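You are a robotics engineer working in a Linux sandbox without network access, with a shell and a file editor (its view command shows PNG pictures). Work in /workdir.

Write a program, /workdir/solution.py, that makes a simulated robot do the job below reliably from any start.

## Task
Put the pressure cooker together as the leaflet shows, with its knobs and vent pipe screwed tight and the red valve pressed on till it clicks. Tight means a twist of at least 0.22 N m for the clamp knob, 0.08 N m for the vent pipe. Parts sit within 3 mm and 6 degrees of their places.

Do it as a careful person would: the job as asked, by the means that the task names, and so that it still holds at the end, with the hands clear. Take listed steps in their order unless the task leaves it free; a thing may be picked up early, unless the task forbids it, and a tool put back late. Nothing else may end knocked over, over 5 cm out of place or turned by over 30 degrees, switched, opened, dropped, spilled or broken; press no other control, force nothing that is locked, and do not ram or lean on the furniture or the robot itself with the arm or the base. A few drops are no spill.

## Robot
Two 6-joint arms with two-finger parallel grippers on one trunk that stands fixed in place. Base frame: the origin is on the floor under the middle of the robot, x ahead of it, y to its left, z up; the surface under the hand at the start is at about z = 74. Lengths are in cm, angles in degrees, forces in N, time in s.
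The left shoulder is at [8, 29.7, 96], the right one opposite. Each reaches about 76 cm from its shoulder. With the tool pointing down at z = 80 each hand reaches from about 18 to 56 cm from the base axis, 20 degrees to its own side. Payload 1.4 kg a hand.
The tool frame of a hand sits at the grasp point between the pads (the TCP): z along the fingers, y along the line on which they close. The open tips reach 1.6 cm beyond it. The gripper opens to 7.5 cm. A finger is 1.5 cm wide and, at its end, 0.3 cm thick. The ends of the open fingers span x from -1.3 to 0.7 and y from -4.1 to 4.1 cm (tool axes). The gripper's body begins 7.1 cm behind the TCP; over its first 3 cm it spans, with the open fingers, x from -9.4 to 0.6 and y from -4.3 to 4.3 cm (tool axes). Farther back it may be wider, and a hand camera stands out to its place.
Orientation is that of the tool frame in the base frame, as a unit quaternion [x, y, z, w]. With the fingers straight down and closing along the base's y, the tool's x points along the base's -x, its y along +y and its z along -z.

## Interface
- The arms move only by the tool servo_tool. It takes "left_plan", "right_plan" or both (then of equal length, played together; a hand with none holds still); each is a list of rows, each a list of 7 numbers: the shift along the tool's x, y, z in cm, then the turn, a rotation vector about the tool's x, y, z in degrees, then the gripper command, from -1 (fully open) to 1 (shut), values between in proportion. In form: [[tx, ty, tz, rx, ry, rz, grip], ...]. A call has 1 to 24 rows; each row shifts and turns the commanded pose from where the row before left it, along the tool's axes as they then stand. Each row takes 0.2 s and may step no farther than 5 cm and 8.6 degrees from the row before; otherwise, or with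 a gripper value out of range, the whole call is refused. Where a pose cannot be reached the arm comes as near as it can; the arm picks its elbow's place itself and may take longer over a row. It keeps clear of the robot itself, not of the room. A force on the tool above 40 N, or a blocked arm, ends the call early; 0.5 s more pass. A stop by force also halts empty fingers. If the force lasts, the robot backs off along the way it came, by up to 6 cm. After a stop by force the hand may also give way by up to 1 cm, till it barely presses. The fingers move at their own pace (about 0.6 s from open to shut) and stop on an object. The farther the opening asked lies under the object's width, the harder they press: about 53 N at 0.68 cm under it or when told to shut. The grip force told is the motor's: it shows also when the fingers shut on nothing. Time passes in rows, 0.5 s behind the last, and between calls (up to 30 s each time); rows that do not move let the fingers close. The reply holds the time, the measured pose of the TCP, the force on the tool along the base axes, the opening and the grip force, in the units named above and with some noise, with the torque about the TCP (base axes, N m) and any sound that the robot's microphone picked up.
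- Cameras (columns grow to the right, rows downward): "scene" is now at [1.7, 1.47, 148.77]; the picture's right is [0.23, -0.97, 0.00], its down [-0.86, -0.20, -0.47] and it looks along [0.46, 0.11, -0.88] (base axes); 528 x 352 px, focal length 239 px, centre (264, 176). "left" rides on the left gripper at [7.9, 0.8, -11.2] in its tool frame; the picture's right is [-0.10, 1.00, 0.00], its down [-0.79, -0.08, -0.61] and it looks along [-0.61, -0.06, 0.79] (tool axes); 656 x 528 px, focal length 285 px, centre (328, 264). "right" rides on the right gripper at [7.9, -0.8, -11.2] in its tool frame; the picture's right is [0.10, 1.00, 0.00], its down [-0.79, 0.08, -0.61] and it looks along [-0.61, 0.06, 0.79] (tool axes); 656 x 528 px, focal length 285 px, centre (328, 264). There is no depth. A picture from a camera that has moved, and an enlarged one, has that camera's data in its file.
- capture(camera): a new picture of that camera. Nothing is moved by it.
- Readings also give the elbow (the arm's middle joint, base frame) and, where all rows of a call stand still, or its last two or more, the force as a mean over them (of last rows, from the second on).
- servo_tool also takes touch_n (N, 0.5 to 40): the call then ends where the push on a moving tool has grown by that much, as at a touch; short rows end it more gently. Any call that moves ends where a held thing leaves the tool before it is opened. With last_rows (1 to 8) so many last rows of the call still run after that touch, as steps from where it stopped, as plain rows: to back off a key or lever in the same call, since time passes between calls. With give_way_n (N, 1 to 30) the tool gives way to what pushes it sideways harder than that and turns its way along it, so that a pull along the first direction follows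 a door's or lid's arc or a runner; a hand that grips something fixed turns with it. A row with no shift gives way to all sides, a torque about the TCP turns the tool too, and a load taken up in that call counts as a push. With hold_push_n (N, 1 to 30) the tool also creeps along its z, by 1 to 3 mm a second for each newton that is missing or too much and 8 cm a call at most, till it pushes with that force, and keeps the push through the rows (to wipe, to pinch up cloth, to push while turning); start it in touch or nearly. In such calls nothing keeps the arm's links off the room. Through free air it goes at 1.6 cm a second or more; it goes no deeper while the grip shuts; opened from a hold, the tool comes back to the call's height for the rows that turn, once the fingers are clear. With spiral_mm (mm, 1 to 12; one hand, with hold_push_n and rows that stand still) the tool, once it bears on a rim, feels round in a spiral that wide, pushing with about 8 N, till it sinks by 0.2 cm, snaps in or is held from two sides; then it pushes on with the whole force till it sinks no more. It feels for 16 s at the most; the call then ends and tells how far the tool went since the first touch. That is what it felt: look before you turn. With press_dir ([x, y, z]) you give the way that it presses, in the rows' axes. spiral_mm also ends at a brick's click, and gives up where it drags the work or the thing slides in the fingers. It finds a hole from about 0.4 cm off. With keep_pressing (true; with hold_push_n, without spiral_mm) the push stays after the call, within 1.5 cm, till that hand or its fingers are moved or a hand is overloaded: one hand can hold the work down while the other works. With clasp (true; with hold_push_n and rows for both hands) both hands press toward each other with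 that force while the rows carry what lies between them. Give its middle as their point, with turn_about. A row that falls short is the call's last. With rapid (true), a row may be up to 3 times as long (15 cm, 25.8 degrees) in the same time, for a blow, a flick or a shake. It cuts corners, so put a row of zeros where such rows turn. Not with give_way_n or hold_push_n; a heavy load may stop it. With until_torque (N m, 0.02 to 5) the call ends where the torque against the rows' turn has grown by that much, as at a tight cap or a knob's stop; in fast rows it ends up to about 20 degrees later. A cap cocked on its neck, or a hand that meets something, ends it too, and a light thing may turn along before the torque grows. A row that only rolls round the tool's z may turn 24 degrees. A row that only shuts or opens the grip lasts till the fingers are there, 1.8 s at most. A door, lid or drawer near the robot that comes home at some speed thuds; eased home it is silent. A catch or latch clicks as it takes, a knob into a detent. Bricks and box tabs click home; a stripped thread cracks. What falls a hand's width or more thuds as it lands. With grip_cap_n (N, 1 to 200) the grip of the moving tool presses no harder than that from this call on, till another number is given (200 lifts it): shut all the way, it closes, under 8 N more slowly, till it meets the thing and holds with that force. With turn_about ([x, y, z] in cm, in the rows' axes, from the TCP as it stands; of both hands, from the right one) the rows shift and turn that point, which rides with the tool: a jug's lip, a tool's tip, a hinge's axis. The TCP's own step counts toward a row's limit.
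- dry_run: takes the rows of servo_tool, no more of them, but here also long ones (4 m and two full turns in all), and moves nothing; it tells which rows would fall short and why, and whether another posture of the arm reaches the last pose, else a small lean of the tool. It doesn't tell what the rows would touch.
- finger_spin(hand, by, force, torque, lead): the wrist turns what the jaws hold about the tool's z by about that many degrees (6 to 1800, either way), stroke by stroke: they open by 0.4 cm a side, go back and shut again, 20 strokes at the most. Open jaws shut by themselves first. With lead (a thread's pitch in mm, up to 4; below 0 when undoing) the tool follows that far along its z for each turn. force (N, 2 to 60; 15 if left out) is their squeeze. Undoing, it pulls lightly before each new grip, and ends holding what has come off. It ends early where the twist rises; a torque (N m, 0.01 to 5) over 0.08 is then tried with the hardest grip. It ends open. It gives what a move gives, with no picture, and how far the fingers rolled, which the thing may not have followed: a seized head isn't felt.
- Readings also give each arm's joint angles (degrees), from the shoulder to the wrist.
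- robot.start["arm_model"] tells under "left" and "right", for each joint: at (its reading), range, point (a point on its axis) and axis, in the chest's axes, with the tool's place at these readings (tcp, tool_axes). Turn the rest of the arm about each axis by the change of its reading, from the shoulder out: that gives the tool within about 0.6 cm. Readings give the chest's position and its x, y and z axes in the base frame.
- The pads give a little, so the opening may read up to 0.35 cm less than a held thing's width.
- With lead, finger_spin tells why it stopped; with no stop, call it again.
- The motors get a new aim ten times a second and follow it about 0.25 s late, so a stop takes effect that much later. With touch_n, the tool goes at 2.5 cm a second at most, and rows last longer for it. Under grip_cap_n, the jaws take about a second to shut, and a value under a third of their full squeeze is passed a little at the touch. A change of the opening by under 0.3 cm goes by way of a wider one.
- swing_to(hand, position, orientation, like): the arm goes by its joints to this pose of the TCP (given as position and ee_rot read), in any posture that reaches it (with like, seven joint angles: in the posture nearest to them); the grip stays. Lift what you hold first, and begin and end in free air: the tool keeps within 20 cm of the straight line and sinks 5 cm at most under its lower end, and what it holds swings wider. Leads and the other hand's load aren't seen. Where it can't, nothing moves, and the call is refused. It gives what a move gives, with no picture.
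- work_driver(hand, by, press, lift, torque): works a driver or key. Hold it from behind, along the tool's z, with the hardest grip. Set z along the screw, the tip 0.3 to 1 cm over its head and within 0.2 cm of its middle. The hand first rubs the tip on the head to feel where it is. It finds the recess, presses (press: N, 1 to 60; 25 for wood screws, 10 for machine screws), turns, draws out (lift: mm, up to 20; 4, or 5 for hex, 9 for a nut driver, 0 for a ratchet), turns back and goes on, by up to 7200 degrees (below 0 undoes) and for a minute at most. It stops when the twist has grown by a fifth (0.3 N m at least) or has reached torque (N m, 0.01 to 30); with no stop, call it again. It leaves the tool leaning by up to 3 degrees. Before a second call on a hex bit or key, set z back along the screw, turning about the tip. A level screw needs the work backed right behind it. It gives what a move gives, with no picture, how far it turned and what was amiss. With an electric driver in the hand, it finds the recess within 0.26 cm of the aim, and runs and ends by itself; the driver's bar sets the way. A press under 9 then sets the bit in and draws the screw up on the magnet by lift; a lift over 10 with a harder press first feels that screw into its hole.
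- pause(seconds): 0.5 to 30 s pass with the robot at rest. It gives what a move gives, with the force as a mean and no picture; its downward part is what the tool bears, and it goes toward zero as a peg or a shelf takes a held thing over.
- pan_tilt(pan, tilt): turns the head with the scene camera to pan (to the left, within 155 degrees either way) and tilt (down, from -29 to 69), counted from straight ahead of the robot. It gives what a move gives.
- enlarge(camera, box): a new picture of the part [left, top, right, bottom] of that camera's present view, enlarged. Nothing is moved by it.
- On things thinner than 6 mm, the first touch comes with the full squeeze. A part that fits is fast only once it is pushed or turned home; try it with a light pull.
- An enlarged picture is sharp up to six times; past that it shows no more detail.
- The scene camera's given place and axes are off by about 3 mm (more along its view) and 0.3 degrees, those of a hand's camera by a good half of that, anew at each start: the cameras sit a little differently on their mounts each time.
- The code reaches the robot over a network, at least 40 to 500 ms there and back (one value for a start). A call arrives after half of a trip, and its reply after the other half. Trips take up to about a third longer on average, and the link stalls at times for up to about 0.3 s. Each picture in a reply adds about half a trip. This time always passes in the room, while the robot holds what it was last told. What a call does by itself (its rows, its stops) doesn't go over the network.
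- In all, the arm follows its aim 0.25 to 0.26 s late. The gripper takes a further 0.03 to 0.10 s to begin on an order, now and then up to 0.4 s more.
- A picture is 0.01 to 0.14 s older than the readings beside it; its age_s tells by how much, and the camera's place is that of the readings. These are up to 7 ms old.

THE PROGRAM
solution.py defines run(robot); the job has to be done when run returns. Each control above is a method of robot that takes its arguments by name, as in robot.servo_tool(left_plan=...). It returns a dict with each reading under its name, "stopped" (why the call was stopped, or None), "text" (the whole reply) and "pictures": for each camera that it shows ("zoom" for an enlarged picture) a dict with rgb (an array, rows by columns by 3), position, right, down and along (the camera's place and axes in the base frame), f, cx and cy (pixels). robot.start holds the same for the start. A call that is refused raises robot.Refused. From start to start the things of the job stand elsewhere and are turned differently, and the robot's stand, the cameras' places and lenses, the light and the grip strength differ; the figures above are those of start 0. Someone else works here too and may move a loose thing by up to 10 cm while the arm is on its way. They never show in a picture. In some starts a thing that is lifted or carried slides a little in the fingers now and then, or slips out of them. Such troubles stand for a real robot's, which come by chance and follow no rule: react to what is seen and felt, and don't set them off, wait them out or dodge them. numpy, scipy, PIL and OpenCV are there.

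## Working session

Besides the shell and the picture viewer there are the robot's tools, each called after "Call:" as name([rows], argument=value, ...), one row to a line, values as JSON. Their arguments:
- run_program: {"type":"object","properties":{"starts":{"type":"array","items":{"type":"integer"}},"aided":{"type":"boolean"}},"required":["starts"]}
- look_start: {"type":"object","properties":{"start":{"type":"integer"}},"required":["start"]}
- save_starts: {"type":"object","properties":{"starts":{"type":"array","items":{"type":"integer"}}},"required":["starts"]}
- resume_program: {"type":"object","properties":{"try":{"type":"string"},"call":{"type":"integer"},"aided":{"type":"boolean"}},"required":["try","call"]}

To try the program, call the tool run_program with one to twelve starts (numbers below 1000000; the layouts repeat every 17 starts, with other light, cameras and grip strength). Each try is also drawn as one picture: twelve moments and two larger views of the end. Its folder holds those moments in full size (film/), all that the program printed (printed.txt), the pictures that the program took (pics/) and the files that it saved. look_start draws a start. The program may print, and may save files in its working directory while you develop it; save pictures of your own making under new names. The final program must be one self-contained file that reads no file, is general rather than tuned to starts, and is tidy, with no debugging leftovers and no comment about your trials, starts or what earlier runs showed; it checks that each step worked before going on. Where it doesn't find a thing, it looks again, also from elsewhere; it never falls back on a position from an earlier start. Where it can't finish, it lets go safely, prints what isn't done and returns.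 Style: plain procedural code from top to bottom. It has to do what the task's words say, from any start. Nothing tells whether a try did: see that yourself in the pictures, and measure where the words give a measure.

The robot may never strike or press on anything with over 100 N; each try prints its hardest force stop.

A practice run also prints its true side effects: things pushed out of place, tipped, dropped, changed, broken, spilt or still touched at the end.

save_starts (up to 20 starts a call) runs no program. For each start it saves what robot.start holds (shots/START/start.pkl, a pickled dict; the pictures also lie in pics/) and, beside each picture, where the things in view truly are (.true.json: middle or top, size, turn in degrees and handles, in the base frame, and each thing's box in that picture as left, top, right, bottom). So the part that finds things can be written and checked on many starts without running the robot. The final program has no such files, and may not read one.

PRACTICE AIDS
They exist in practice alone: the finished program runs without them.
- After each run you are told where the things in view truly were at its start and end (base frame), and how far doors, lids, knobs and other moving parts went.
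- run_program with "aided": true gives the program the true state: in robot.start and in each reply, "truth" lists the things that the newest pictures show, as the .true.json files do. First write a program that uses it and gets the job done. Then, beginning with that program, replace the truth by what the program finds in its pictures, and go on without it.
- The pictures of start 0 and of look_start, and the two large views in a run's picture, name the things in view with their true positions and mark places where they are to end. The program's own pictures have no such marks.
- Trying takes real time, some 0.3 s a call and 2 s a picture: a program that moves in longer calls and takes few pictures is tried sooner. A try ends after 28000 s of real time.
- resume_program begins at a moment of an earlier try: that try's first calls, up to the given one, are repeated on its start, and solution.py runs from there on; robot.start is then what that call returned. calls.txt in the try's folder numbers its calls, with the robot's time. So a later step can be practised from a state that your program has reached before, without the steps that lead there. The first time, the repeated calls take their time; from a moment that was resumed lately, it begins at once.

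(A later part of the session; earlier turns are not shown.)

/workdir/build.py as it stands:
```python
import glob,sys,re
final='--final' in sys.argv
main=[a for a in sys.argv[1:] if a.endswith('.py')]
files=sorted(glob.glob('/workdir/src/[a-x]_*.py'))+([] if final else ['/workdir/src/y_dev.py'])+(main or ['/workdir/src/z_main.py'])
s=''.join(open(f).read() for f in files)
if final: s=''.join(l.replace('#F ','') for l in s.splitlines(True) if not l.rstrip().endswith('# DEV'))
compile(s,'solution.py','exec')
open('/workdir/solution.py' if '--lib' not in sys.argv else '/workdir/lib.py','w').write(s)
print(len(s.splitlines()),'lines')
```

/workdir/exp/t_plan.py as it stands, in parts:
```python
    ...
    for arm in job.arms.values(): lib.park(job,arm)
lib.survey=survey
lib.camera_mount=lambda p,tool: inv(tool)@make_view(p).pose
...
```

```bash
cd /workdir && cat src/h_steps.py
```

```text
# ---------------------------------------------------------------- bringing the pot within reach

def pot_way(job, goal):
    """Poses that the pot goes through on its way to the goal."""
    pot = job.things["pot"]
    way = goal - pot.pose[:3, 3]
    return [shifted(pot.pose, t * way) for t in np.linspace(0, 1, int(norm(way) / 2) + 2)]


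def in_the_way(job, goal):
    """The loose things that the pot would come too near to; small ones need room for the hand."""
    pot, blocking = job.things["pot"], []
    for thing in job.things.values():
        if thing.found and thing.on is None and thing.kind not in ("board", "pot"):
            skin, margin = apply(thing.pose, thing.shape.skin), 2.5
            if thing.kind in SMALL_KINDS:
                skin[:, 2], margin = BOARD_Z + HANDLE_Z, 4
            rooms = [distance_to(Thing("pot", T), skin).min() for T in pot_way(job, goal)]
            if min(rooms) < min(margin, rooms[0] - 0.2) and norm(thing.pose[:2, 3] - pot.pose[:2, 3]) > 8:
                blocking.append(thing)
    return blocking


def strain_at(job, place):
    """By how much the hands would have to stretch to work on a pot at that place."""
    left, right = job.arms["left"].foot, job.arms["right"].foot
    farthest = max(norm((place + offset - left)[:2]) for offset in ([0, -STUD_Y, 0], [PIN_X + 1, 0, 0]))
    return max(farthest - 53.5, 0) + max(norm((place - right)[:2]) - 55.5, 0)


def choose_pot_goal(job):
    """Where on the board both hands can work on the pot, with the least to clear out of its way."""
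    start, middle = job.things["pot"].pose[:3, 3], job.things["board"].pose[:2, 3]
    half = BOARD_HALF - [8.2, 13]
    places = level_grid(middle - half, middle + half, start[2])[::5, ::5].reshape(-1, 3)
    best = (strain_at(job, start) - 1.5, start)
    for cost, place in sorted(((strain_at(job, p) + 0.05 * norm(p - start), p) for p in places), key=lambda c: c[0]):
        if cost < best[0]:
            cost += sum(0.8 if t.kind in SMALL_KINDS else 99 for t in in_the_way(job, place))
            best = min(best, (cost, place), key=lambda c: c[0])
    return best[1]


def push_from_inside(job, way, depth):
    """Hooks the shut fingers inside the pot's rim and pushes what they meet along `way`.

    Gives the arm, and how far the fingers got beyond the first touch.
    """
    pot, forward = job.things["pot"], unit(way)
    arm = min(job.arms.values(), key=lambda a: max(norm(pot.pose[:3, 3] + s - a.foot) for s in (0, way)))
    set_gap(job, arm, 0)
    for height in (depth + 2.1, depth + 0.1):
        inside = pot.pose[:3, 3] + 4 * forward + (RING_SEAT + 1.6 - depth) * UP
        hooks = [tool_pose(inside, heading(inside + way / 2 - arm.foot), lean) for lean in LEANS[2:]]
        hook = next((T for T in hooks if min(joints_for(arm, shifted(T, s + 4.5 * UP))[1]
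                                             for s in (0, way + 4 * forward)) > 0.5), hooks[-1])
        travel(job, arm, shifted(hook, height * UP))
        pot.doubt = 0.4
        if not look(job, arm, [pot]):
            raise Upset("the pot is not where it was")
    free = next((d for d in np.arange(0, 6, 0.05) if hand_room(job, arm, shifted(hook, d * forward), 0) < 0.05), 3.5)
    if settle(job, arm, hook, 0.3, touch_n=10):
        raise Upset("the fingers met the pot")
    end = shifted(hook, way + free * forward)
    if not move(job, arm, [end], 0.8):
        move(job, arm, [shifted(end, (end - hand_pose(job, arm))[:3, 3] * [1, 1, 0])], 0.8)
    gone = (hand_pose(job, arm)[:3, 3] - end[:3, 3] + way) * [1, 1, 0]
    back = shifted(hand_pose(job, arm), -2 * forward)
    move(job, arm, [back, shifted(back, 5 * UP)], 1.5)
    return arm, gone


def draw_pot(job):
    """Slides the pot over the board to its goal."""
    pot = job.things["pot"]
    arm, gone = push_from_inside(job, (job.pot_goal - pot.pose[:3, 3]) * [1, 1, 0], 2.4)
    put(job, pot, shifted(pot.pose, gone))
    pot.doubt = 0.8
    look(job, arm, [pot], overhead=around(pot))
    dev_report(job, ["pot"])  # DEV


def pot_within_reach(job):
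    """Takes the next step towards having the pot where the hands can work; tells if it is there."""
    pot = job.things["pot"]
    job.pot_goal = choose_pot_goal(job)
    dev_note(job, "pot", pot.pose[:3, 3], "goal", job.pot_goal)  # DEV
    if norm(job.pot_goal - pot.pose[:3, 3]) < 1:
        return True
    blocking = in_the_way(job, job.pot_goal)
    if not blocking:
        draw_pot(job)
    elif not any(set_aside(job, thing) for thing in blocking):
        raise Unfinished(f"the {blocking[0].kind} is in the pot's way")
    return False


# ---------------------------------------------------------------- putting parts on

def upright_at(seat, like):
    """The seat's pose, spun about its axis to come as near as it can to the pose `like`."""
    return shifted(turned(like, turn_onto(like[:3, 2], seat[:3, 2])), seat[:3, 3] - like[:3, 3])


def over_seat(job, name, height):
    """The pose for the held part at a height over its seat."""
    base, seat, _, _ = SEATS[name]
    goal = shifted(job.things[base].pose @ seat, height * UP)
    return goal if name == "lid" else upright_at(goal, job.things[name].pose)


def plan_carry(job, name):
    """The best way to take a part straight to its seat: ease, arm, grip and the part's pose there."""
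    thing, (base, seat, clear, _) = job.things[name], SEATS[name]
    seat = shifted(job.things[base].pose @ seat, (name == "ring") * UP)
    leans = LEANS[1:6] if name == "valve" else LEANS
    plans = [(0, None, None, None)]
    for arm in arms_for(job, thing.pose[:3, 3], seat[:3, 3]):
        here = ease_table(job, arm, thing, thing.pose, leans=leans)
        there = ease_table(job, arm, thing, seat, 0.5, leans, clear + 1.1)
        if name == "lid":
            i, j = np.unravel_index((here * there).argmax(), here.shape)
            k = i
        else:
            j = (here.max(0) * there.max(0)).argmax()
            i, k = here[:, j].argmax(), there[:, j].argmax()
        plans.append((here[i, j] * there[k, j], arm, grip_on(thing, SPINS[i], leans[j]),
                      job.things[base].pose @ SEATS[name][1] @ level_pose((0, 0, 0), SPINS[k] - SPINS[i])))
        dev_note(job, "plan", name, arm.side, round(here[i, j], 2), round(there[k, j], 2), "lean", leans[j], "yaw", round(spin_of(thing.pose @ plans[-1][2])), "to", round(spin_of(plans[-1][3] @ plans[-1][2])), "best there", round(there.max(), 2))  # DEV
        if plans[-1][0] > 0.3:
            break
    return max(plans, key=lambda plan: plan[0])


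def look_at_work(job, arm, name):
    """Sees the held part and what it goes on, from the hand and from above.

    The ring hides so much of the rim that the pot is better known from earlier looks.
    """
    thing, pot, base = job.things[name], job.things["pot"], job.things[SEATS[name][0]]
    overhead = np.vstack([around(pot, 0), around(thing, 0)])
    for doubt in (0.15, 0.7):
        base.doubt, thing.doubt = 0.06, doubt
        pot.doubt = 0.001 if name == "ring" and doubt < 0.5 else doubt
        if holds(job, arm, thing) and look(job, arm, [thing, pot], close_up_of(thing, 1.5), overhead,
                                           also=[base] * (base is not pot)):
            return
    raise Upset(f"the {name} or the pot is not where it should be")


def line_up(job, arm, name, height, within):
    """Holds the part at a height over its seat, by sight."""
    for attempt in range(6):
        goal = over_seat(job, name, height)
        miss = twist_between(goal, arm.held.pose)
        dev_note(job, "line_up", name, height, "miss", miss[:3], np.degrees(miss[3:]))  # DEV
        if attempt and norm(miss[:2]) < within + 0.01 * attempt and abs(miss[2]) < 0.3 and norm(miss[3:]) < 0.02:
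            return
        settle(job, arm, goal @ inv(arm.hold), within, touch_n=8)
        look_at_work(job, arm, name)


def lower(job, arm, name, height):
    """Lowers the held part to a height over its seat, or till it bears on something."""
    stop = move(job, arm, [over_seat(job, name, height) @ inv(arm.hold)], 0.4, touch_n=8)
    lack = off_seat(job, name)[1] - height
    if stop and lack > 0.45:
        move(job, arm, [shifted(hand_pose(job, arm), -lack * UP)], 0.4, touch_n=8)
    dev_note(job, "lowered", name, np.array(off_seat(job, name)), reading(job, arm, "wrist_force"))  # DEV


def feel_for_hole(job, arm):
    """Circles the held part, which bears on a stud's top, under a light push till it slips over."""
    down = [float(c) for c in -hand_pose(job, arm)[2, :3]]
    play(job, arm, [[0, 0, 0, 0, 0, 0, arm.grip]], hold_push_n=4, spiral_mm=4, press_dir=down)
    dev_note(job, "felt", arm.held.kind, job.now["stopped"])  # DEV


def lowest_height(job, arm, name):
    """How low the held part is taken; the fingers that hold the ring have to stay over the pot's lip."""
    if name == "ring":
        return max(0.2, LIP_HEIGHT - apply(inv(arm.hold), finger_points(0, 1))[:, 2].min())
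    return 0.4 if name == "valve" else SEATS[name][3] - 0.1


def slip_over(job, arm, name):
    """Gets the held part over its stud, pin or rim and lowers it to where it rests."""
    clear = SEATS[name][2]
    for _ in range(4):
        line_up(job, arm, name, clear + 0.6, 0.22 if name == "basket" else 0.1)
        if name == "basket":
            line_up(job, arm, name, 0.8, 0.09)
        lowest = lowest_height(job, arm, name)
        lower(job, arm, name, lowest)
        if arm.held.kind in SMALL_KINDS and off_seat(job, name)[1] > max(clear - 0.3, 0.78):
            feel_for_hole(job, arm)
        beside, height, _ = off_seat(job, name)
        if (beside < 0.25 and height < lowest + 0.45) if name == "ring" else height < max(clear - 0.3, 0.78):
            return
        rise(job, arm, 1.2)
        look_at_work(job, arm, name)
    raise Upset(f"the {name} does not go on")


def has_clicked(job):
    return any(sound in line for line in job.heard for sound in ("snap", "click"))


def press_home(job, arm):
    """Presses the gripped valve down to one step past its click, unless it bears more than that should take."""
    start = hand_pose(job, arm)
    for depth in np.arange(0.3, 3.8, 0.3):
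        clicked = has_clicked(job)
        if reading(job, arm, "wrist_force")[2] > 26:
            break
        move(job, arm, [shifted(start, -depth * UP)], 0.3)
        dev_note(job, "press", round(depth, 1), reading(job, arm, "wrist_force"))  # DEV
        if clicked:
            break
    move(job, arm, [hand_pose(job, arm)])


def is_on(job, name):
    """Whether the part, as last seen, sits on its seat, or on the thread that leads down to it."""
    beside, height, lean = off_seat(job, name)
    _, _, clear, rest = SEATS[name]
    if rest:
        return beside < 0.35 and -0.3 < height < clear - 0.3 and lean < 12
    if name == "valve":
        return beside < 0.5 and height < 0.8 and lean < 20
    if name == "ring":
        return beside < 0.21 and height < 0.15 + 0.05 * job.shifts.count(name) and lean < 1.5
    yaw = wrap(heading(job.things["lid"].pose[:3, 0]) - heading(job.things["pot"].pose[:3, 0])) * (name == "lid")
    return beside < 0.24 and abs(height) < 0.28 and abs(yaw) < 3 and lean < (5 if name == "weight" else 1.5)


def see_mounted(job, arm, name):
    """Looks at a part that has just been let go, and takes note of whether it is on."""
    thing, pot = job.things[name], job.things["pot"]
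    thing.on, thing.doubt, pot.doubt = None, 0.3, 0.2
    seen = look(job, arm, [thing, pot], close_up_of(thing, 1.5), around(pot))
    dev_note(job, "mounted", name, seen, np.array(off_seat(job, name)), is_on(job, name)); dev_report(job, [thing.kind, "pot"])  # DEV
    if seen and is_on(job, name):
        thing.on = job.things[SEATS[name][0]]
    return thing.on is not None


def put_on(job, name):
    """Takes the next step towards having a part on its seat; tells whether it is there."""
    thing, (base, _, clear, rest) = job.things[name], SEATS[name]
    if thing.on is None and thing.kind in SMALL_KINDS and is_on(job, name):
        thing.on = job.things[base]
    if thing.on:
        return True
    use_grip(thing, GRIPS[thing.kind])
    if thing.kind in SMALL_KINDS and lean_of(thing.pose) > 3:
        thing.pose = thing.pose @ level_pose((0, 0, 0), heading(thing.pose[2, :2]))
    ease, arm, grip, seated = plan_carry(job, name)
    if ease < 0.04 / (1 + 9 * job.shifts.count(name) * (lean_of(thing.pose) < 20)):
        job.shifts.append(name)
        neighbours = [t for t in job.things.values() if t.kind in SMALL_KINDS and t.on is None
                      and norm(t.pose[:3, 3] - thing.pose[:3, 3]) < thing.shape.size + 6]
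        if any(set_aside(job, t) for t in dict.fromkeys([thing, *neighbours])):
            return False
        if ease <= 0:
            raise Unfinished(f"neither hand can take up the {name}")
        use_grip(thing, GRIPS[thing.kind])
    pick(job, arm, thing, grip)
    thing.wound, thing.snug, job.heard = 0.0, False, []
    travel(job, arm, shifted(seated, (clear + 1.6) * UP) @ inv(arm.hold))
    look_at_work(job, arm, name)
    slip_over(job, arm, name)
    if name == "valve":
        press_home(job, arm)
    let_go(job, arm)
    thing.pose = over_seat(job, name, rest)
    return see_mounted(job, arm, name)


# ---------------------------------------------------------------- the steps of the leaflet

def put_in_pot(job, name):
    return pot_within_reach(job) and put_on(job, name)


def lay_ring(job, name):
    """Lays the ring in; where it has come to lie on the lip, nudges it off that into its groove."""
    ring, pot = job.things[name], job.things["pot"]
    beside, height, _ = off_seat(job, name)
    if ring.on or beside > 2 or abs(height) > 1.5:
        return put_in_pot(job, name)
    job.shifts.append(name)
    downhill = (pot.pose - ring.pose)[:3, 3] + RING_RADIUS * ring.pose[:3, 2]
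    arm, _ = push_from_inside(job, unit(downhill * [1, 1, 0]) * (beside + 0.4), 0.5)
    ring.pose = over_seat(job, name, 0)
    return see_mounted(job, arm, name)


def run_knob_down(job, name):
    """Turns a knob most of the way down, so that tightening the other one does not tilt the lid."""
    if not put_on(job, name):
        return False
    screw(job, name, GRIPS["knob"], 4.3)
    return True


def tighten(job, name):
    """Screws a knob or the vent pipe tight."""
    thing = job.things[name]
    if not put_on(job, name):
        return False
    if not screw(job, name, GRIPS[thing.kind], MOST_TURNS[thing.kind], tighten=True):
        raise Unfinished(f"the {name} does not come tight")
    thing.pose = over_seat(job, name, 0)
    return True


def tighten_vent(job, name):
    """Runs the vent down by its thin pipe, where the fingers have room, and tightens it by its body."""
    if not put_on(job, name):
        return False
    if job.things[name].wound < 360 * 3:
        screw(job, name, PIPE_GRIP, 4.2)
    job.things[name].snug = True
    return tighten(job, name)


def fit_valve(job, name):
    """Puts the valve on; grips it again to press it if it is not home, or to set it straight."""
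    if not put_on(job, name):
        return False
    valve = job.things[name]
    for attempt in range(6):
        _, height, lean = off_seat(job, name)
        home = height < 0.28 + 0.02 * attempt and (has_clicked(job) or attempt > 0)
        if home and lean < 4 + 0.4 * attempt:
            return True
        use_grip(valve, GRIPS["valve"])
        arm, tool_lean, first, last = come_over(job, valve)
        take_hold(job, arm, valve, (first, last)[attempt % 2], tool_lean)
        job.heard = job.heard if height < 0.42 else []
        if not home:
            press_home(job, arm)
        let_go(job, arm)
        if not see_mounted(job, arm, name):
            return False
    raise Unfinished("the valve does not sit straight")


def carry_out(job, step, names, rounds=20):
    """Repeats a step with the named parts, each time after a fresh survey, till it has worked."""
    job.doubted, trouble = [], "it would not work"
    for _ in range(rounds):
        try:
            free_hands(job)
            survey(job, [job.things[name] for name in ("pot", *names)])
            for name in ("pot", *names):
                if not job.things[name].found:
                    raise Unfinished(f"the {name} is nowhere to be seen")
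            dev_checkpoint(job, DEV.calls)  # DEV
            if step(job, *names):
                return
        except (Upset, job.robot.Refused) as upset:
            trouble = str(upset)
            print(f"Trying again: {trouble}.")
            dev_note(job, "Trying again:", trouble)  # DEV
            for arm in job.arms.values():
                arm.spread = arm.spread + np.diag((0.3 * ERROR_SPREAD) ** 2)
    raise Unfinished(trouble)


STEPS = [
    ("basket put in", put_in_pot, "basket"),
    ("ring laid in", lay_ring, "ring"),
    ("lid put on", put_in_pot, "lid"),
    ("left knob put on", put_on, "left knob"),
    ("right knob put on", put_on, "right knob"),
    ("left knob run down", run_knob_down, "left knob"),
    ("right knob tightened", tighten, "right knob"),
    ("left knob tightened", tighten, "left knob"),
    ("right knob tried again", tighten, "right knob"),
    ("left knob tried again", tighten, "left knob"),
    ("vent pipe put on", put_on, "vent pipe"),
    ("vent pipe tightened", tighten_vent, "vent pipe"),
    ("valve pressed on", fit_valve, "valve"),
    ("weight put on", put_on, "weight"),
]
```

```bash
cd /workdir && cat src/f_hand.py src/z_main.py
```

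```text
# ---------------------------------------------------------------- gripping

SPINS = np.arange(-180, 180, 7.5)
LEANS = np.arange(0, 46, 5.0)
TRIED_SPAN = np.array([3, 3, 3, 0.5, 0.5, 0.5])   # grips this near (cm, radians) to a failed one count less


def use_grip(thing, grip):
    thing.width, thing.grip_height, thing.grip_depth = grip


def grip_on(thing, spin, lean):
    """The tool's pose in a thing's own frame, with a pad on either side of where it is held."""
    T = tool_pose((0, 0, 0), spin, lean)
    point = thing.grip_height * UP - (RING_RADIUS * T[:3, 1] if thing.kind == "ring" else 0)
    return shifted(T, point - T[:3, :3] @ [PAD[0], 0, thing.grip_depth])


def opening_for(thing, spare=0.7):
    return min(FULL_GAP, thing.width + 2 * spare)


def floor_room(job, T, gap):
    """How far the fingers are from the board and the table."""
    balls = hand_balls(gap)
    fingers = apply(T, balls[balls[:, 3] == 0, :3])
    return min(distance_to(job.things["board"], fingers).min(), fingers[:, 2].min() - TABLE_Z)


def ease_of(job, arm, T, gap, ignore, rise=4.0):
    """How well a tool pose and the way down to it suit the arm, up to 1; below 0 they do not."""
    slack = joints_for(arm, T)[1]
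    if slack > 0:
        read = corrected(arm, T, -1)
        slack = min(joints_for(arm, shifted(read, z * UP))[1] for z in (0, rise)) - 0.3
    if slack <= 0:
        return slack - 1
    balls = balls_at(arm, T, gap)
    bulk, fingers = balls[balls[:, 3] > 0], balls[balls[:, 3] == 0]
    beside = room_for(job, np.vstack([fingers + [0, 0, z, 0] for z in (0, 1.2, 2.5)]),
                      [*ignore, job.things["board"]], table=False)
    margins = np.array([0.4 * slack, room_for(job, bulk, ignore) - 0.6, beside - 0.3,
                        4 * floor_room(job, T, gap) - 0.4])
    return margins.min() if margins.min() < 0 else np.minimum(margins, 1).prod()


def hidden_share(job, thing, where, eye):
    """How much of a small thing at `where` the other things hide from the eye."""
    if thing.kind not in SMALL_KINDS:
        return 0.0
    middle = apply(where, thing.shape.middle)
    across = unit(np.cross(eye - middle, UP))
    points = np.array([middle + z * UP + s * across for z in (-0.6, 0.4) for s in (-0.7, 0, 0.7)])
    hidden = np.zeros(len(points), bool)
    for other in job.things.values():
        if other is not thing and norm(other.pose[:3, 3] - middle) < other.shape.size + 8:
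            back = inv(other.pose)
            hidden |= covered(other.shape, apply(back, points), apply(back, eye))
    return hidden.mean()


def ease_table(job, arm, thing, where, spare=0.7, leans=LEANS, rise=4.0):
    """The ease of each grip (spin by lean) on a thing that lies at `where`; 0 where it won't do."""
    table = np.zeros((len(SPINS), len(leans)))
    for i, j in np.ndindex(table.shape):
        T = where @ grip_on(thing, SPINS[i], leans[j])
        if T[2, 2] < -0.6 and abs(T[2, 1]) < 0.15:
            table[i, j] = max(0, ease_of(job, arm, T, opening_for(thing, spare), [thing], rise))
        if table[i, j] > 0:
            aside = abs(wrap(spin_of(T) - heading(where[:3, 3] - arm.foot)))
            table[i, j] *= 1 - 0.002 * aside - 0.006 * abs(180 - lean_of(T) - 15) - abs(T[2, 1])
            table[i, j] *= 1 - 0.8 * hidden_share(job, thing, where, apply(T, arm.camera[:3, 3]))
            table[i, j] *= 0.6 ** sum(side == arm.side and norm(twist_between(T, tried) / TRIED_SPAN) < 1
                                      for side, tried in job.tried)
    return table


def spin_of(T):
    return wrap(heading(T[:3, 1]) - 90)


def holds(job, arm, thing):
    return abs(gap_of(job, arm) - thing.width + 0.1) < 0.4


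def rise(job, arm, height):
    here = hand_pose(job, arm)
    return move(job, arm, [raised(arm, here, here[2, 3] + height)], 1.5)


def let_go(job, arm, spare=0.5):
    """Opens the fingers a little and lifts them clear."""
    arm.held = None
    set_gap(job, arm, min(FULL_GAP, gap_of(job, arm) + 2 * spare))
    rise(job, arm, 4)
    learn_droop(job, arm)


def close_up_of(thing, extra=1.0):
    return around(thing, extra) if thing.kind in SMALL_KINDS else None


def see_afresh(job, arm, thing):
    """Makes out from the hand which way up a small thing lies; tells whether that is as it was thought."""
    was = thing.pose
    _, view = hand_views(job, arm, around(thing, 2.5))
    make_out(job, view, thing, apply(was, COLOUR_HEIGHTS[thing.kind] * UP))
    thing.found = thing.score > LEAST_SCORE
    dev_note(job, "afresh", thing.kind, f"{thing.score:.2f}/{thing.seen}", "tilt", round(lean_of(was)), "->", round(lean_of(thing.pose)), "margin", round(thing.rival), middle_of(thing)); dev_report(job, [thing.kind]); dev_save("afresh", [dev_overlay(view, [thing])[::-1, ::-1]])  # DEV
    return thing.found and angle_between(was[:3, 2], thing.pose[:3, 2]) < 20


def look_before_picking(job, arm, thing):
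    """Sees the thing, and makes sure that the loose things round it have not been moved."""
    near = [t for t in job.things.values() if t is not thing and t.found and t.on is None and t.kind != "board"
            and norm(t.pose[:3, 3] - thing.pose[:3, 3]) < 10 + t.shape.size + thing.shape.size]
    for other in near:
        other.doubt = 0.25
    thing.doubt = 0.6
    seen = look(job, arm, [thing], close_up_of(thing), also=near)
    if thing.kind in SMALL_KINDS and thing.score < LEAST_SCORE + 0.06:
        seen = see_afresh(job, arm, thing) and seen
    if not seen:
        raise Upset(f"the {thing.kind} is not where it was")
    for other in near:
        if other.seen > 20 and other.score < 0.45 and other not in job.doubted:
            job.doubted.append(other)
            raise Upset(f"the {other.kind} is not where it was")


def pick(job, arm, thing, grip):
    """Takes a thing with the given grip and lifts it clear."""
    gap = opening_for(thing)

    def target(height=0.0):
        T = thing.pose @ grip
        return shifted(T, (height + np.clip(0.4 - floor_room(job, T, gap), 0, 0.4)) * UP)

    job.tried.append((arm.side, thing.pose @ grip))
    set_gap(job, arm, gap)
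    travel(job, arm, raised(arm, target(), target(5)[2, 3]))
    look_before_picking(job, arm, thing)
    if ease_of(job, arm, target(), gap, [thing]) < -0.25:
        raise Upset(f"there is no room for that grip on the {thing.kind}")
    for height in (2.5 + (thing.kind == "vent"), 0):
        if settle(job, arm, target(height), 0.12 + 0.03 * height, touch_n=12):
            raise Upset(f"the fingers met something by the {thing.kind}")
        thing.doubt = 0.3
        if not look(job, arm, [thing], close_up_of(thing) if height else None):
            raise Upset(f"the {thing.kind} is not where it was")
    if norm((hand_pose(job, arm) - target())[:3, 3]) > 0.2:
        settle(job, arm, target(), 0.15, touch_n=12)
    if norm((hand_pose(job, arm) - target())[:3, 3]) > 0.6:
        job.tried += job.tried[-1:] * 4
        raise Upset(f"the hand does not get to the {thing.kind}")
    dev_report(job, [thing.kind])  # DEV
    arm.taken_at = hand_pose(job, arm)
    set_gap(job, arm, 0)
    arm.held, arm.hold = thing, inv(arm.taken_at) @ thing.pose
    thing.on, thing.lifted = None, True
    arm.hold[1, 3] = inv(grip)[1, 3]
    if thing.kind == "ring":
        arm.hold = inv(shifted(grip, (inv(arm.hold) - grip)[2, 3] * UP))
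    rise(job, arm, 3)
    if thing.kind in SMALL_KINDS and reading(job, arm, "wrist_force")[2] < -10:
        move(job, arm, [arm.taken_at], 0.6)
        let_go(job, arm)
        raise Upset(f"the {thing.kind} is held fast")
    learn_droop(job, arm)
    dev_note(job, "picked", thing.kind, "gap", gap_of(job, arm))  # DEV
    check_hold(job, arm)
    job.tried.pop()


def check_hold(job, arm):
    """Makes sure that the thing is still in the fingers, and sees how it lies there."""
    thing = arm.held
    for doubt in (0.2, 0.7):
        thing.doubt = doubt
        if holds(job, arm, thing) and look(job, arm, [thing], close_up_of(thing)):
            dev_note(job, "hold", inv(arm.hold)[:3, 3], "lean", round(180 - lean_of(inv(arm.hold)), 1))  # DEV
            return
    raise Upset(f"the {thing.kind} has slipped")


def set_down(job, arm, T):
    """Lowers the held thing with the hand over T till it meets the board, and lets go."""
    thing = arm.held

    def drop(where):
        return (BOARD_Z - apply(where, thing.shape.skin)[:, 2].min()) * UP

    travel(job, arm, shifted(T, drop(T @ arm.hold) + 2.5 * UP))
    thing.doubt = 0.3
    look(job, arm, [], close_up_of(thing))
    settle(job, arm, shifted(T, drop(T @ arm.hold) + 1.2 * UP), 0.2, touch_n=8)
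    move(job, arm, [shifted(T, drop(T @ arm.hold) - 0.25 * UP)], 0.4, touch_n=6)
    let_go(job, arm, 0.7)
    tipping = unit(np.cross(thing.pose[:3, 2], UP)) * wrap(lean_of(thing.pose), 90)
    resting = turned(thing.pose, tipping, middle_of(thing))
    thing.pose, tilt = shifted(resting, drop(resting)), lean_of(thing.pose)
    if thing.kind in SMALL_KINDS and tilt > 20:
        see_afresh(job, arm, thing)


def free_hands(job):
    """Puts back whatever a hand still holds, lets go, and takes the hands up out of the way."""
    for arm in job.arms.values():
        thing = arm.held
        if thing and gap_of(job, arm) > 0.3:
            rise(job, arm, 2)
            travel(job, arm, shifted(arm.taken_at, 2.5 * UP))
            move(job, arm, [arm.taken_at], 0.4, touch_n=6)
        elif thing:
            thing.found = False
        if thing or hand_pose(job, arm)[2, 3] < 96:
            let_go(job, arm, 0.5 * (arm.grip > 0.99))


# ---------------------------------------------------------------- moving things aside

def arms_for(job, *places):
    """The arms that may reach all these places, the nearest first."""
    spans = {side: max(norm((place - arm.foot)[:2]) for place in places) for side, arm in job.arms.items()}
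    return [job.arms[side] for side in sorted(spans, key=spans.get) if spans[side] < 72]


def free_spots(job, arm, thing, count=3):
    """Places on the board, clear of the other things and of the pot's way, the handiest first."""
    board, pot = job.things["board"].pose[:3, 3], job.things["pot"]
    grid = level_grid(board[:2] - BOARD_HALF, board[:2] + BOARD_HALF, BOARD_Z)[::5, ::5]
    points = grid.reshape(-1, 3) + UP
    others = [t for t in job.things.values() if t is not thing and t.kind != "board"]
    room = np.min([distance_to(t, points) - 2 * (t.kind in SMALL_KINDS) for t in others], axis=0)
    for T in pot_way(job, job.pot_goal):
        room = np.minimum(room, distance_to(Thing("pot", T), points + (HANDLE_Z - 1) * UP) - 5)
    room = np.minimum(room, np.linalg.norm(points - pot.pose[:3, 3], axis=1) - 12)
    spans = [np.linalg.norm((points - a.foot)[:, :2], axis=1) for a in (arm, job.arms["left"])]
    worth = 30 + np.minimum(room, 5) - sum(0.3 * np.maximum(np.abs(span - 36) - 8, 0) for span in spans)
    worth *= (room > 1) & (spans[0] < 58) & over_board(job, points, 3.5)
    return [spot for height, spot in peaks(worth.reshape(grid.shape[:2]), grid, count, 5) if height > 0]


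def plan_standing_up(job, arm, thing):
    """The best way for an arm to move a small part to a free spot and as near upright as it can.

    One that is left lying is laid so that a leaning hand can take it from its top end next.
    Gives the plan's worth, the grip, and the tool's pose at the spot; or None.
    """
    tilted = lean_of(thing.pose) > 20
    leans = np.arange(-45 if tilted else -20, 46, 5.0)
    own_leans = np.arange(-180, 180, 5.0) if tilted else leans
    here = ease_table(job, arm, thing, thing.pose, leans=own_leans)
    tilt = wrap(own_leans[:, None] - leans)
    loss = 0.02 * np.maximum(np.abs(tilt) - 10 * tilted, 0) * (5 - 4 * tilted)
    best = None
    for spot in free_spots(job, arm, thing) if here.any() else []:
        ease = here.max(0)[:, None] * ease_table(job, arm, thing, pose(spot), leans=leans)[:, None, :]
        onward = np.max([ease_table(job, a, thing, pose(spot), leans=[40]) for a in job.arms.values()], axis=0)
        onward = np.where(tilt < 0, onward[:, None], np.roll(onward, len(SPINS) // 2)[:, None])
        worth = np.where(ease > 0, ease ** 0.25 - loss - (np.abs(tilt) > 35) * (1 - onward ** 0.25), -99)
        k, i, j = np.unravel_index(worth.argmax(), worth.shape)
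        if ease[k, i, j] > 0 and (best is None or worth[k, i, j] > best[0] + 0.1):
            best = (worth[k, i, j], grip_on(thing, SPINS[here[:, i].argmax()], own_leans[i]),
                    pose(spot) @ grip_on(thing, SPINS[k], leans[j]))
        if best and best[0] > 0.6:
            break
    return best


def plan_shifting(job, arm, thing):
    """The same for a large thing, which is to come nearer and, if it is the lid, in line with the pot."""
    here = ease_table(job, arm, thing, thing.pose)
    start, yaw = thing.pose[:3, 3], heading(thing.pose[:3, 0])
    error = wrap(heading(job.things["pot"].pose[:3, 0]) - yaw) * (thing.kind == "lid")
    shifts = level_grid((-12, -12), (12.1, 12.1), BOARD_Z - start[2])[::15, ::15].reshape(-1, 3)
    spots = [spot for spot in start + shifts if over_board(job, spot, 8)] if here.any() else []
    options = sorted((abs(wrap(error - turn)) + 3 * max(norm((spot - arm.foot)[:2]) - 44, 0), turn, *spot)
                     for spot in spots for turn in SPINS if abs(turn) <= 120)
    tables = {}
    for cost, turn, *spot in options:
        where = level_pose(spot, yaw + turn)
        if min(thing_room(job, thing, shifted(where, z * UP), [job.things["board"]]) for z in (0, 1.5)) < 1.15:
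            continue
        if tuple(spot) not in tables:
            tables[tuple(spot)] = ease_table(job, arm, thing, level_pose(spot, yaw))
        ease = here * np.roll(tables[tuple(spot)], -round(turn / 7.5), axis=0)
        i, j = np.unravel_index(ease.argmax(), ease.shape)
        if ease[i, j] > min(0.1, 0.3 * here.max()):
            grip = grip_on(thing, SPINS[i], LEANS[j])
            return -cost, grip, where @ grip
        if len(tables) > 5:
            break
    return None


def set_aside(job, thing):
    """Moves a thing to where it is easier to take up, and stands it up; tells whether it could."""
    small = thing.kind in SMALL_KINDS
    if small:
        use_grip(thing, MIDDLE_GRIPS[thing.kind])
    plans = [((plan_standing_up if small else plan_shifting)(job, arm, thing), arm)
             for arm in arms_for(job, thing.pose[:3, 3])]
    plans = sorted((plan for plan in plans if plan[0]), key=lambda plan: -plan[0][0])
    if plans:
        (_, grip, T), arm = plans[0]
        dev_note(job, "set_aside", thing.kind, arm.side, round(plans[0][0][0], 2), "from tilt", round(lean_of(thing.pose)), "to", (T @ inv(grip))[:3, 3], "tilt", round(lean_of(T @ inv(grip))), "yaw", round(heading((T @ inv(grip))[:3, 0])), "tool", rotvec(thing.pose @ grip @ inv(tool_pose((0, 0, 0), 0, 0))), rotvec(T @ inv(tool_pose((0, 0, 0), 0, 0))))  # DEV
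        pick(job, arm, thing, grip)
        set_down(job, arm, T)
    return bool(plans)


def run(robot):
    robot = DevRobot(robot)  # DEV
    job = SimpleNamespace(robot=robot, now=robot.start, things={}, heard=[], shifts=[], doubted=[], tried=[])
    job.todo = [title for title, *_ in STEPS]
    if robot.start["time_s"] > 0.5: job = dev_resume(robot)  # DEV
    try:
        if not job.things:  # DEV
            job.arms = {side: make_arm(robot.start, side) for side in ("left", "right")}  # DEV
            get_bearings(job)  # DEV
        #F job.arms = {side: make_arm(robot.start, side) for side in ("left", "right")}
        #F get_bearings(job)
        for title, step, *names in STEPS:
            if title not in job.todo: continue  # DEV
            carry_out(job, step, names)
            job.todo.remove(title)
            dev_note(job, "DONE", title)  # DEV
            if "lid" in names:
                del job.things["basket"], job.things["ring"]
        print("The cooker is assembled.")
    except (Unfinished, Upset, robot.Refused) as trouble:
        print(f"Stopped: {trouble}. Not done: {', '.join(job.todo)}.")
    try:
        free_hands(job)
        for arm in job.arms.values():
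            park(job, arm)
    except (Upset, robot.Refused) as trouble:
        print(f"The hands could not be taken clear: {trouble}.")
    dev_final(job)  # DEV
```

```bash
cd /workdir && grep -n "see_afresh" src/*.py && sed -i 's/^lib.survey=survey$/lib.survey=survey\nlib.see_afresh=lambda *a,**k:True/' exp/t_plan.py && python3 build.py --lib && python3 build.py && (timeout 500 python3 exp/t_plan.py 6 10 12 > /tmp/m1.txt 2>&1 &  timeout 500 python3 exp/t_plan.py 11 0 7 > /tmp/m2.txt 2>&1; wait) ; grep -v "^   plan\|^   screw\|^   take" /tmp/m1.txt | cut -c1-160 | tail -50;  grep -v "^   plan\|^   screw\|^   take" /tmp/m2.txt | cut -c1-160 | tail -50
```

```text
src/f_hand.py:105:def see_afresh(job, arm, thing):
src/f_hand.py:124:        seen = see_afresh(job, arm, thing) and seen
src/f_hand.py:205:        see_afresh(job, arm, thing)
2230 lines
2230 lines
   come_over knob left 0.0 67.5 -112.5
   resync left [0. 0. 0.] [-0. -0. -0.]
   come_over knob right 5.0 120.0 -60.0
   resync right [0. 0. 0.] [-0. -0. -0.]
   come_over knob left 0.0 67.5 -112.5
   resync left [0. 0. 0.] [-0. -0. -0.]
   resync left [0. 0. 0.] [0. 0. 0.]
   come_over vent left 35.0 37.5 -97.5
   come_over vent left 20.0 15.0 -45.0
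   resync left [0. 0. 0.] [ 0.  0. -0.]
   resync left [0. 0. 0.] [-0.  0.  0.]
   set_aside weight left 0.5 from tilt 89 to [40.36 27.23 75.39] tilt 30 yaw 60 tool [  1.27 -18.97   7.6 ] [-20.91  36.22  57.45]
   resync left [0. 0. 0.] [ 0. -0. -0.]
The cooker is assembled.
   resync left [0. 0. 0.] [0. 0. 0.]
   calls 404 cpu 44 robot s 776
LAYOUT 12
   resync left [0. 0. 0.] [ 0. -0. -0.]
   resync right [0. 0. 0.] [-0. -0.  0.]
   set_aside valve left 0.96 from tilt 0 to [42.1 46.4 75.2] tilt 0 yaw 0 tool [ 1.96 -9.87 22.44] [ 1.96 -9.87 22.44]
   resync left [0. 0. 0.] [-0. -0.  0.]
   drawn [56.1  8.4 75.2] -> [45.3  9.4 75.2]
   resync left [0. 0. 0.] [0. 0. 0.]
   resync right [0. 0. 0.] [0. 0. 0.]
   resync right [0. 0. 0.] [-0. -0.  0.]
   resync left [0. 0. 0.] [ 0.  0. -0.]
   resync left [0. 0. 0.] [-0.  0. -0.]
   resync left [0. 0. 0.] [-0.  0.  0.]
   come_over knob left 0.0 75.0 -105.0
   resync left [0. 0. 0.] [ 0. -0.  0.]
   come_over knob right 15.0 112.5 -37.5
   resync right [0. 0. 0.] [ 0.  0. -0.]
   come_over knob left 0.0 75.0 -105.0
   resync left [0. 0. 0.] [-0. -0.  0.]
   come_over knob right 15.0 120.0 -45.0
   resync right [0. 0. 0.] [-0.  0. -0.]
   come_over knob left 0.0 75.0 -105.0
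   resync left [0. 0. 0.] [-0. -0.  0.]
   set_aside vent left 0.73 from tilt 90 to [40.98 37.52 75.21] tilt 10 yaw 135 tool [ -1.09 -34.99  -3.47] [-52.38  21.7  126.46]
   resync left [0. 0. 0.] [ 0. -0. -0.]
   resync left [0. 0. 0.] [-0.  0.  0.]
   come_over vent left 20.0 52.5 -97.5
   come_over vent left 15.0 45.0 -52.5
   resync left [0. 0. 0.] [-0. -0.  0.]
   resync left [0. 0. 0.] [ 0. -0. -0.]
   set_aside weight left 0.55 from tilt 90 to [40.49 32.32 75.34] tilt 25 yaw -172 tool [  6.02  19.39 -34.15] [  2.95 -44.93   7.11]
   resync left [0. 0. 0.] [ 0.  0. -0.]
The cooker is assembled.
   resync left [0. 0. 0.] [-0.  0. -0.]
   calls 435 cpu 52 robot s 808
   come_over knob left 0.0 71.25 -108.75
   resync left [0. 0. 0.] [0. 0. 0.]
   come_over knob right 10.0 123.75 -56.25
   resync right [0. 0. 0.] [-0.  0. -0.]
   come_over knob left 0.0 71.25 -108.75
   resync left [0. 0. 0.] [ 0.  0. -0.]
   set_aside vent left 0.97 from tilt 0 to [36.5 25.1 75.2] tilt 0 yaw 0 tool [ 0. 10.  0.] [ 0. 10.  0.]
   resync left [0. 0. 0.] [-0.  0.  0.]
   resync left [0. 0. 0.] [0. 0. 0.]
   come_over vent left 30.0 37.5 -90.0
   come_over vent left 20.0 15.0 -45.0
   resync left [0. 0. 0.] [-0. -0. -0.]
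   resync left [0. 0. 0.] [ 0.  0. -0.]
   set_aside weight left 0.86 from tilt 90 to [36.28 25.23 75.22] tilt 10 yaw 150 tool [-32.72  23.96 103.77] [-11.78 -43.95 -28.43]
   resync left [0. 0. 0.] [-0. -0. -0.]
The cooker is assembled.
   resync left [0. 0. 0.] [ 0.  0. -0.]
   calls 415 cpu 43 robot s 782
LAYOUT 7
   resync left [0. 0. 0.] [ 0.  0. -0.]
   resync right [0. 0. 0.] [ 0.  0. -0.]
   set_aside knob left 1.0 from tilt 0 to [47.1 26.5 75.2] tilt 0 yaw 7 tool [ -1.96 -14.91 -14.91] [ -0.98 -14.98  -7.46]
   resync left [0. 0. 0.] [-0.  0.  0.]
   set_aside vent left 0.98 from tilt 0 to [49.1 32.5 75.2] tilt 0 yaw 23 tool [ -1.96  -9.87 -22.44] [  0. -10.   0.]
   resync left [0. 0. 0.] [-0.  0. -0.]
   drawn [62.1 -5.5 75.2] -> [51.3  3.5 75.2]
   resync right [0. 0. 0.] [0. 0. 0.]
   resync right [0. 0. 0.] [-0.  0.  0.]
   resync right [0. 0. 0.] [ 0.  0. -0.]
   resync left [0. 0. 0.] [-0. -0. -0.]
   resync left [0. 0. 0.] [ 0. -0. -0.]
   resync left [0. 0. 0.] [-0.  0.  0.]
   come_over knob left 10.0 71.25 -108.75
   resync left [0. 0. 0.] [-0.  0.  0.]
   come_over knob right 30.0 97.5 -45.0
   resync right [0. 0. 0.] [ 0.  0. -0.]
   come_over knob left 10.0 71.25 -108.75
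   resync left [0. 0. 0.] [-0.  0. -0.]
   come_over knob right 30.0 97.5 -45.0
   resync right [0. 0. 0.] [ 0.  0. -0.]
   come_over knob left 10.0 71.25 -108.75
   resync left [0. 0. 0.] [-0. -0.  0.]
   resync left [0. 0. 0.] [ 0. -0. -0.]
   come_over vent left 45.0 22.5 -82.5
   come_over vent left 30.0 -7.5 -30.0
   resync left [0. 0. 0.] [ 0. -0. -0.]
   resync left [0. 0. 0.] [-0. -0.  0.]
The cooker is assembled.
   resync left [0. 0. 0.] [ 0. -0. -0.]
   calls 444 cpu 37 robot s 820
```

```bash
cd /workdir && grep -c "assembled" /tmp/m1.txt /tmp/m2.txt; grep -n "!!\|Stopped\|Trying\|Error" /tmp/m1.txt /tmp/m2.txt | head; cp solution.py old/solution_037.py; python3 -c "
for b in (850,): print([(b+L,(b+L)%17) for L in range(17)])"
```

```text
/tmp/m1.txt:3
/tmp/m2.txt:3
[(850, 0), (851, 1), (852, 2), (853, 3), (854, 4), (855, 5), (856, 6), (857, 7), (858, 8), (859, 9), (860, 10), (861, 11), (862, 12), (863, 13), (864, 14), (865, 15), (866, 16)]
```

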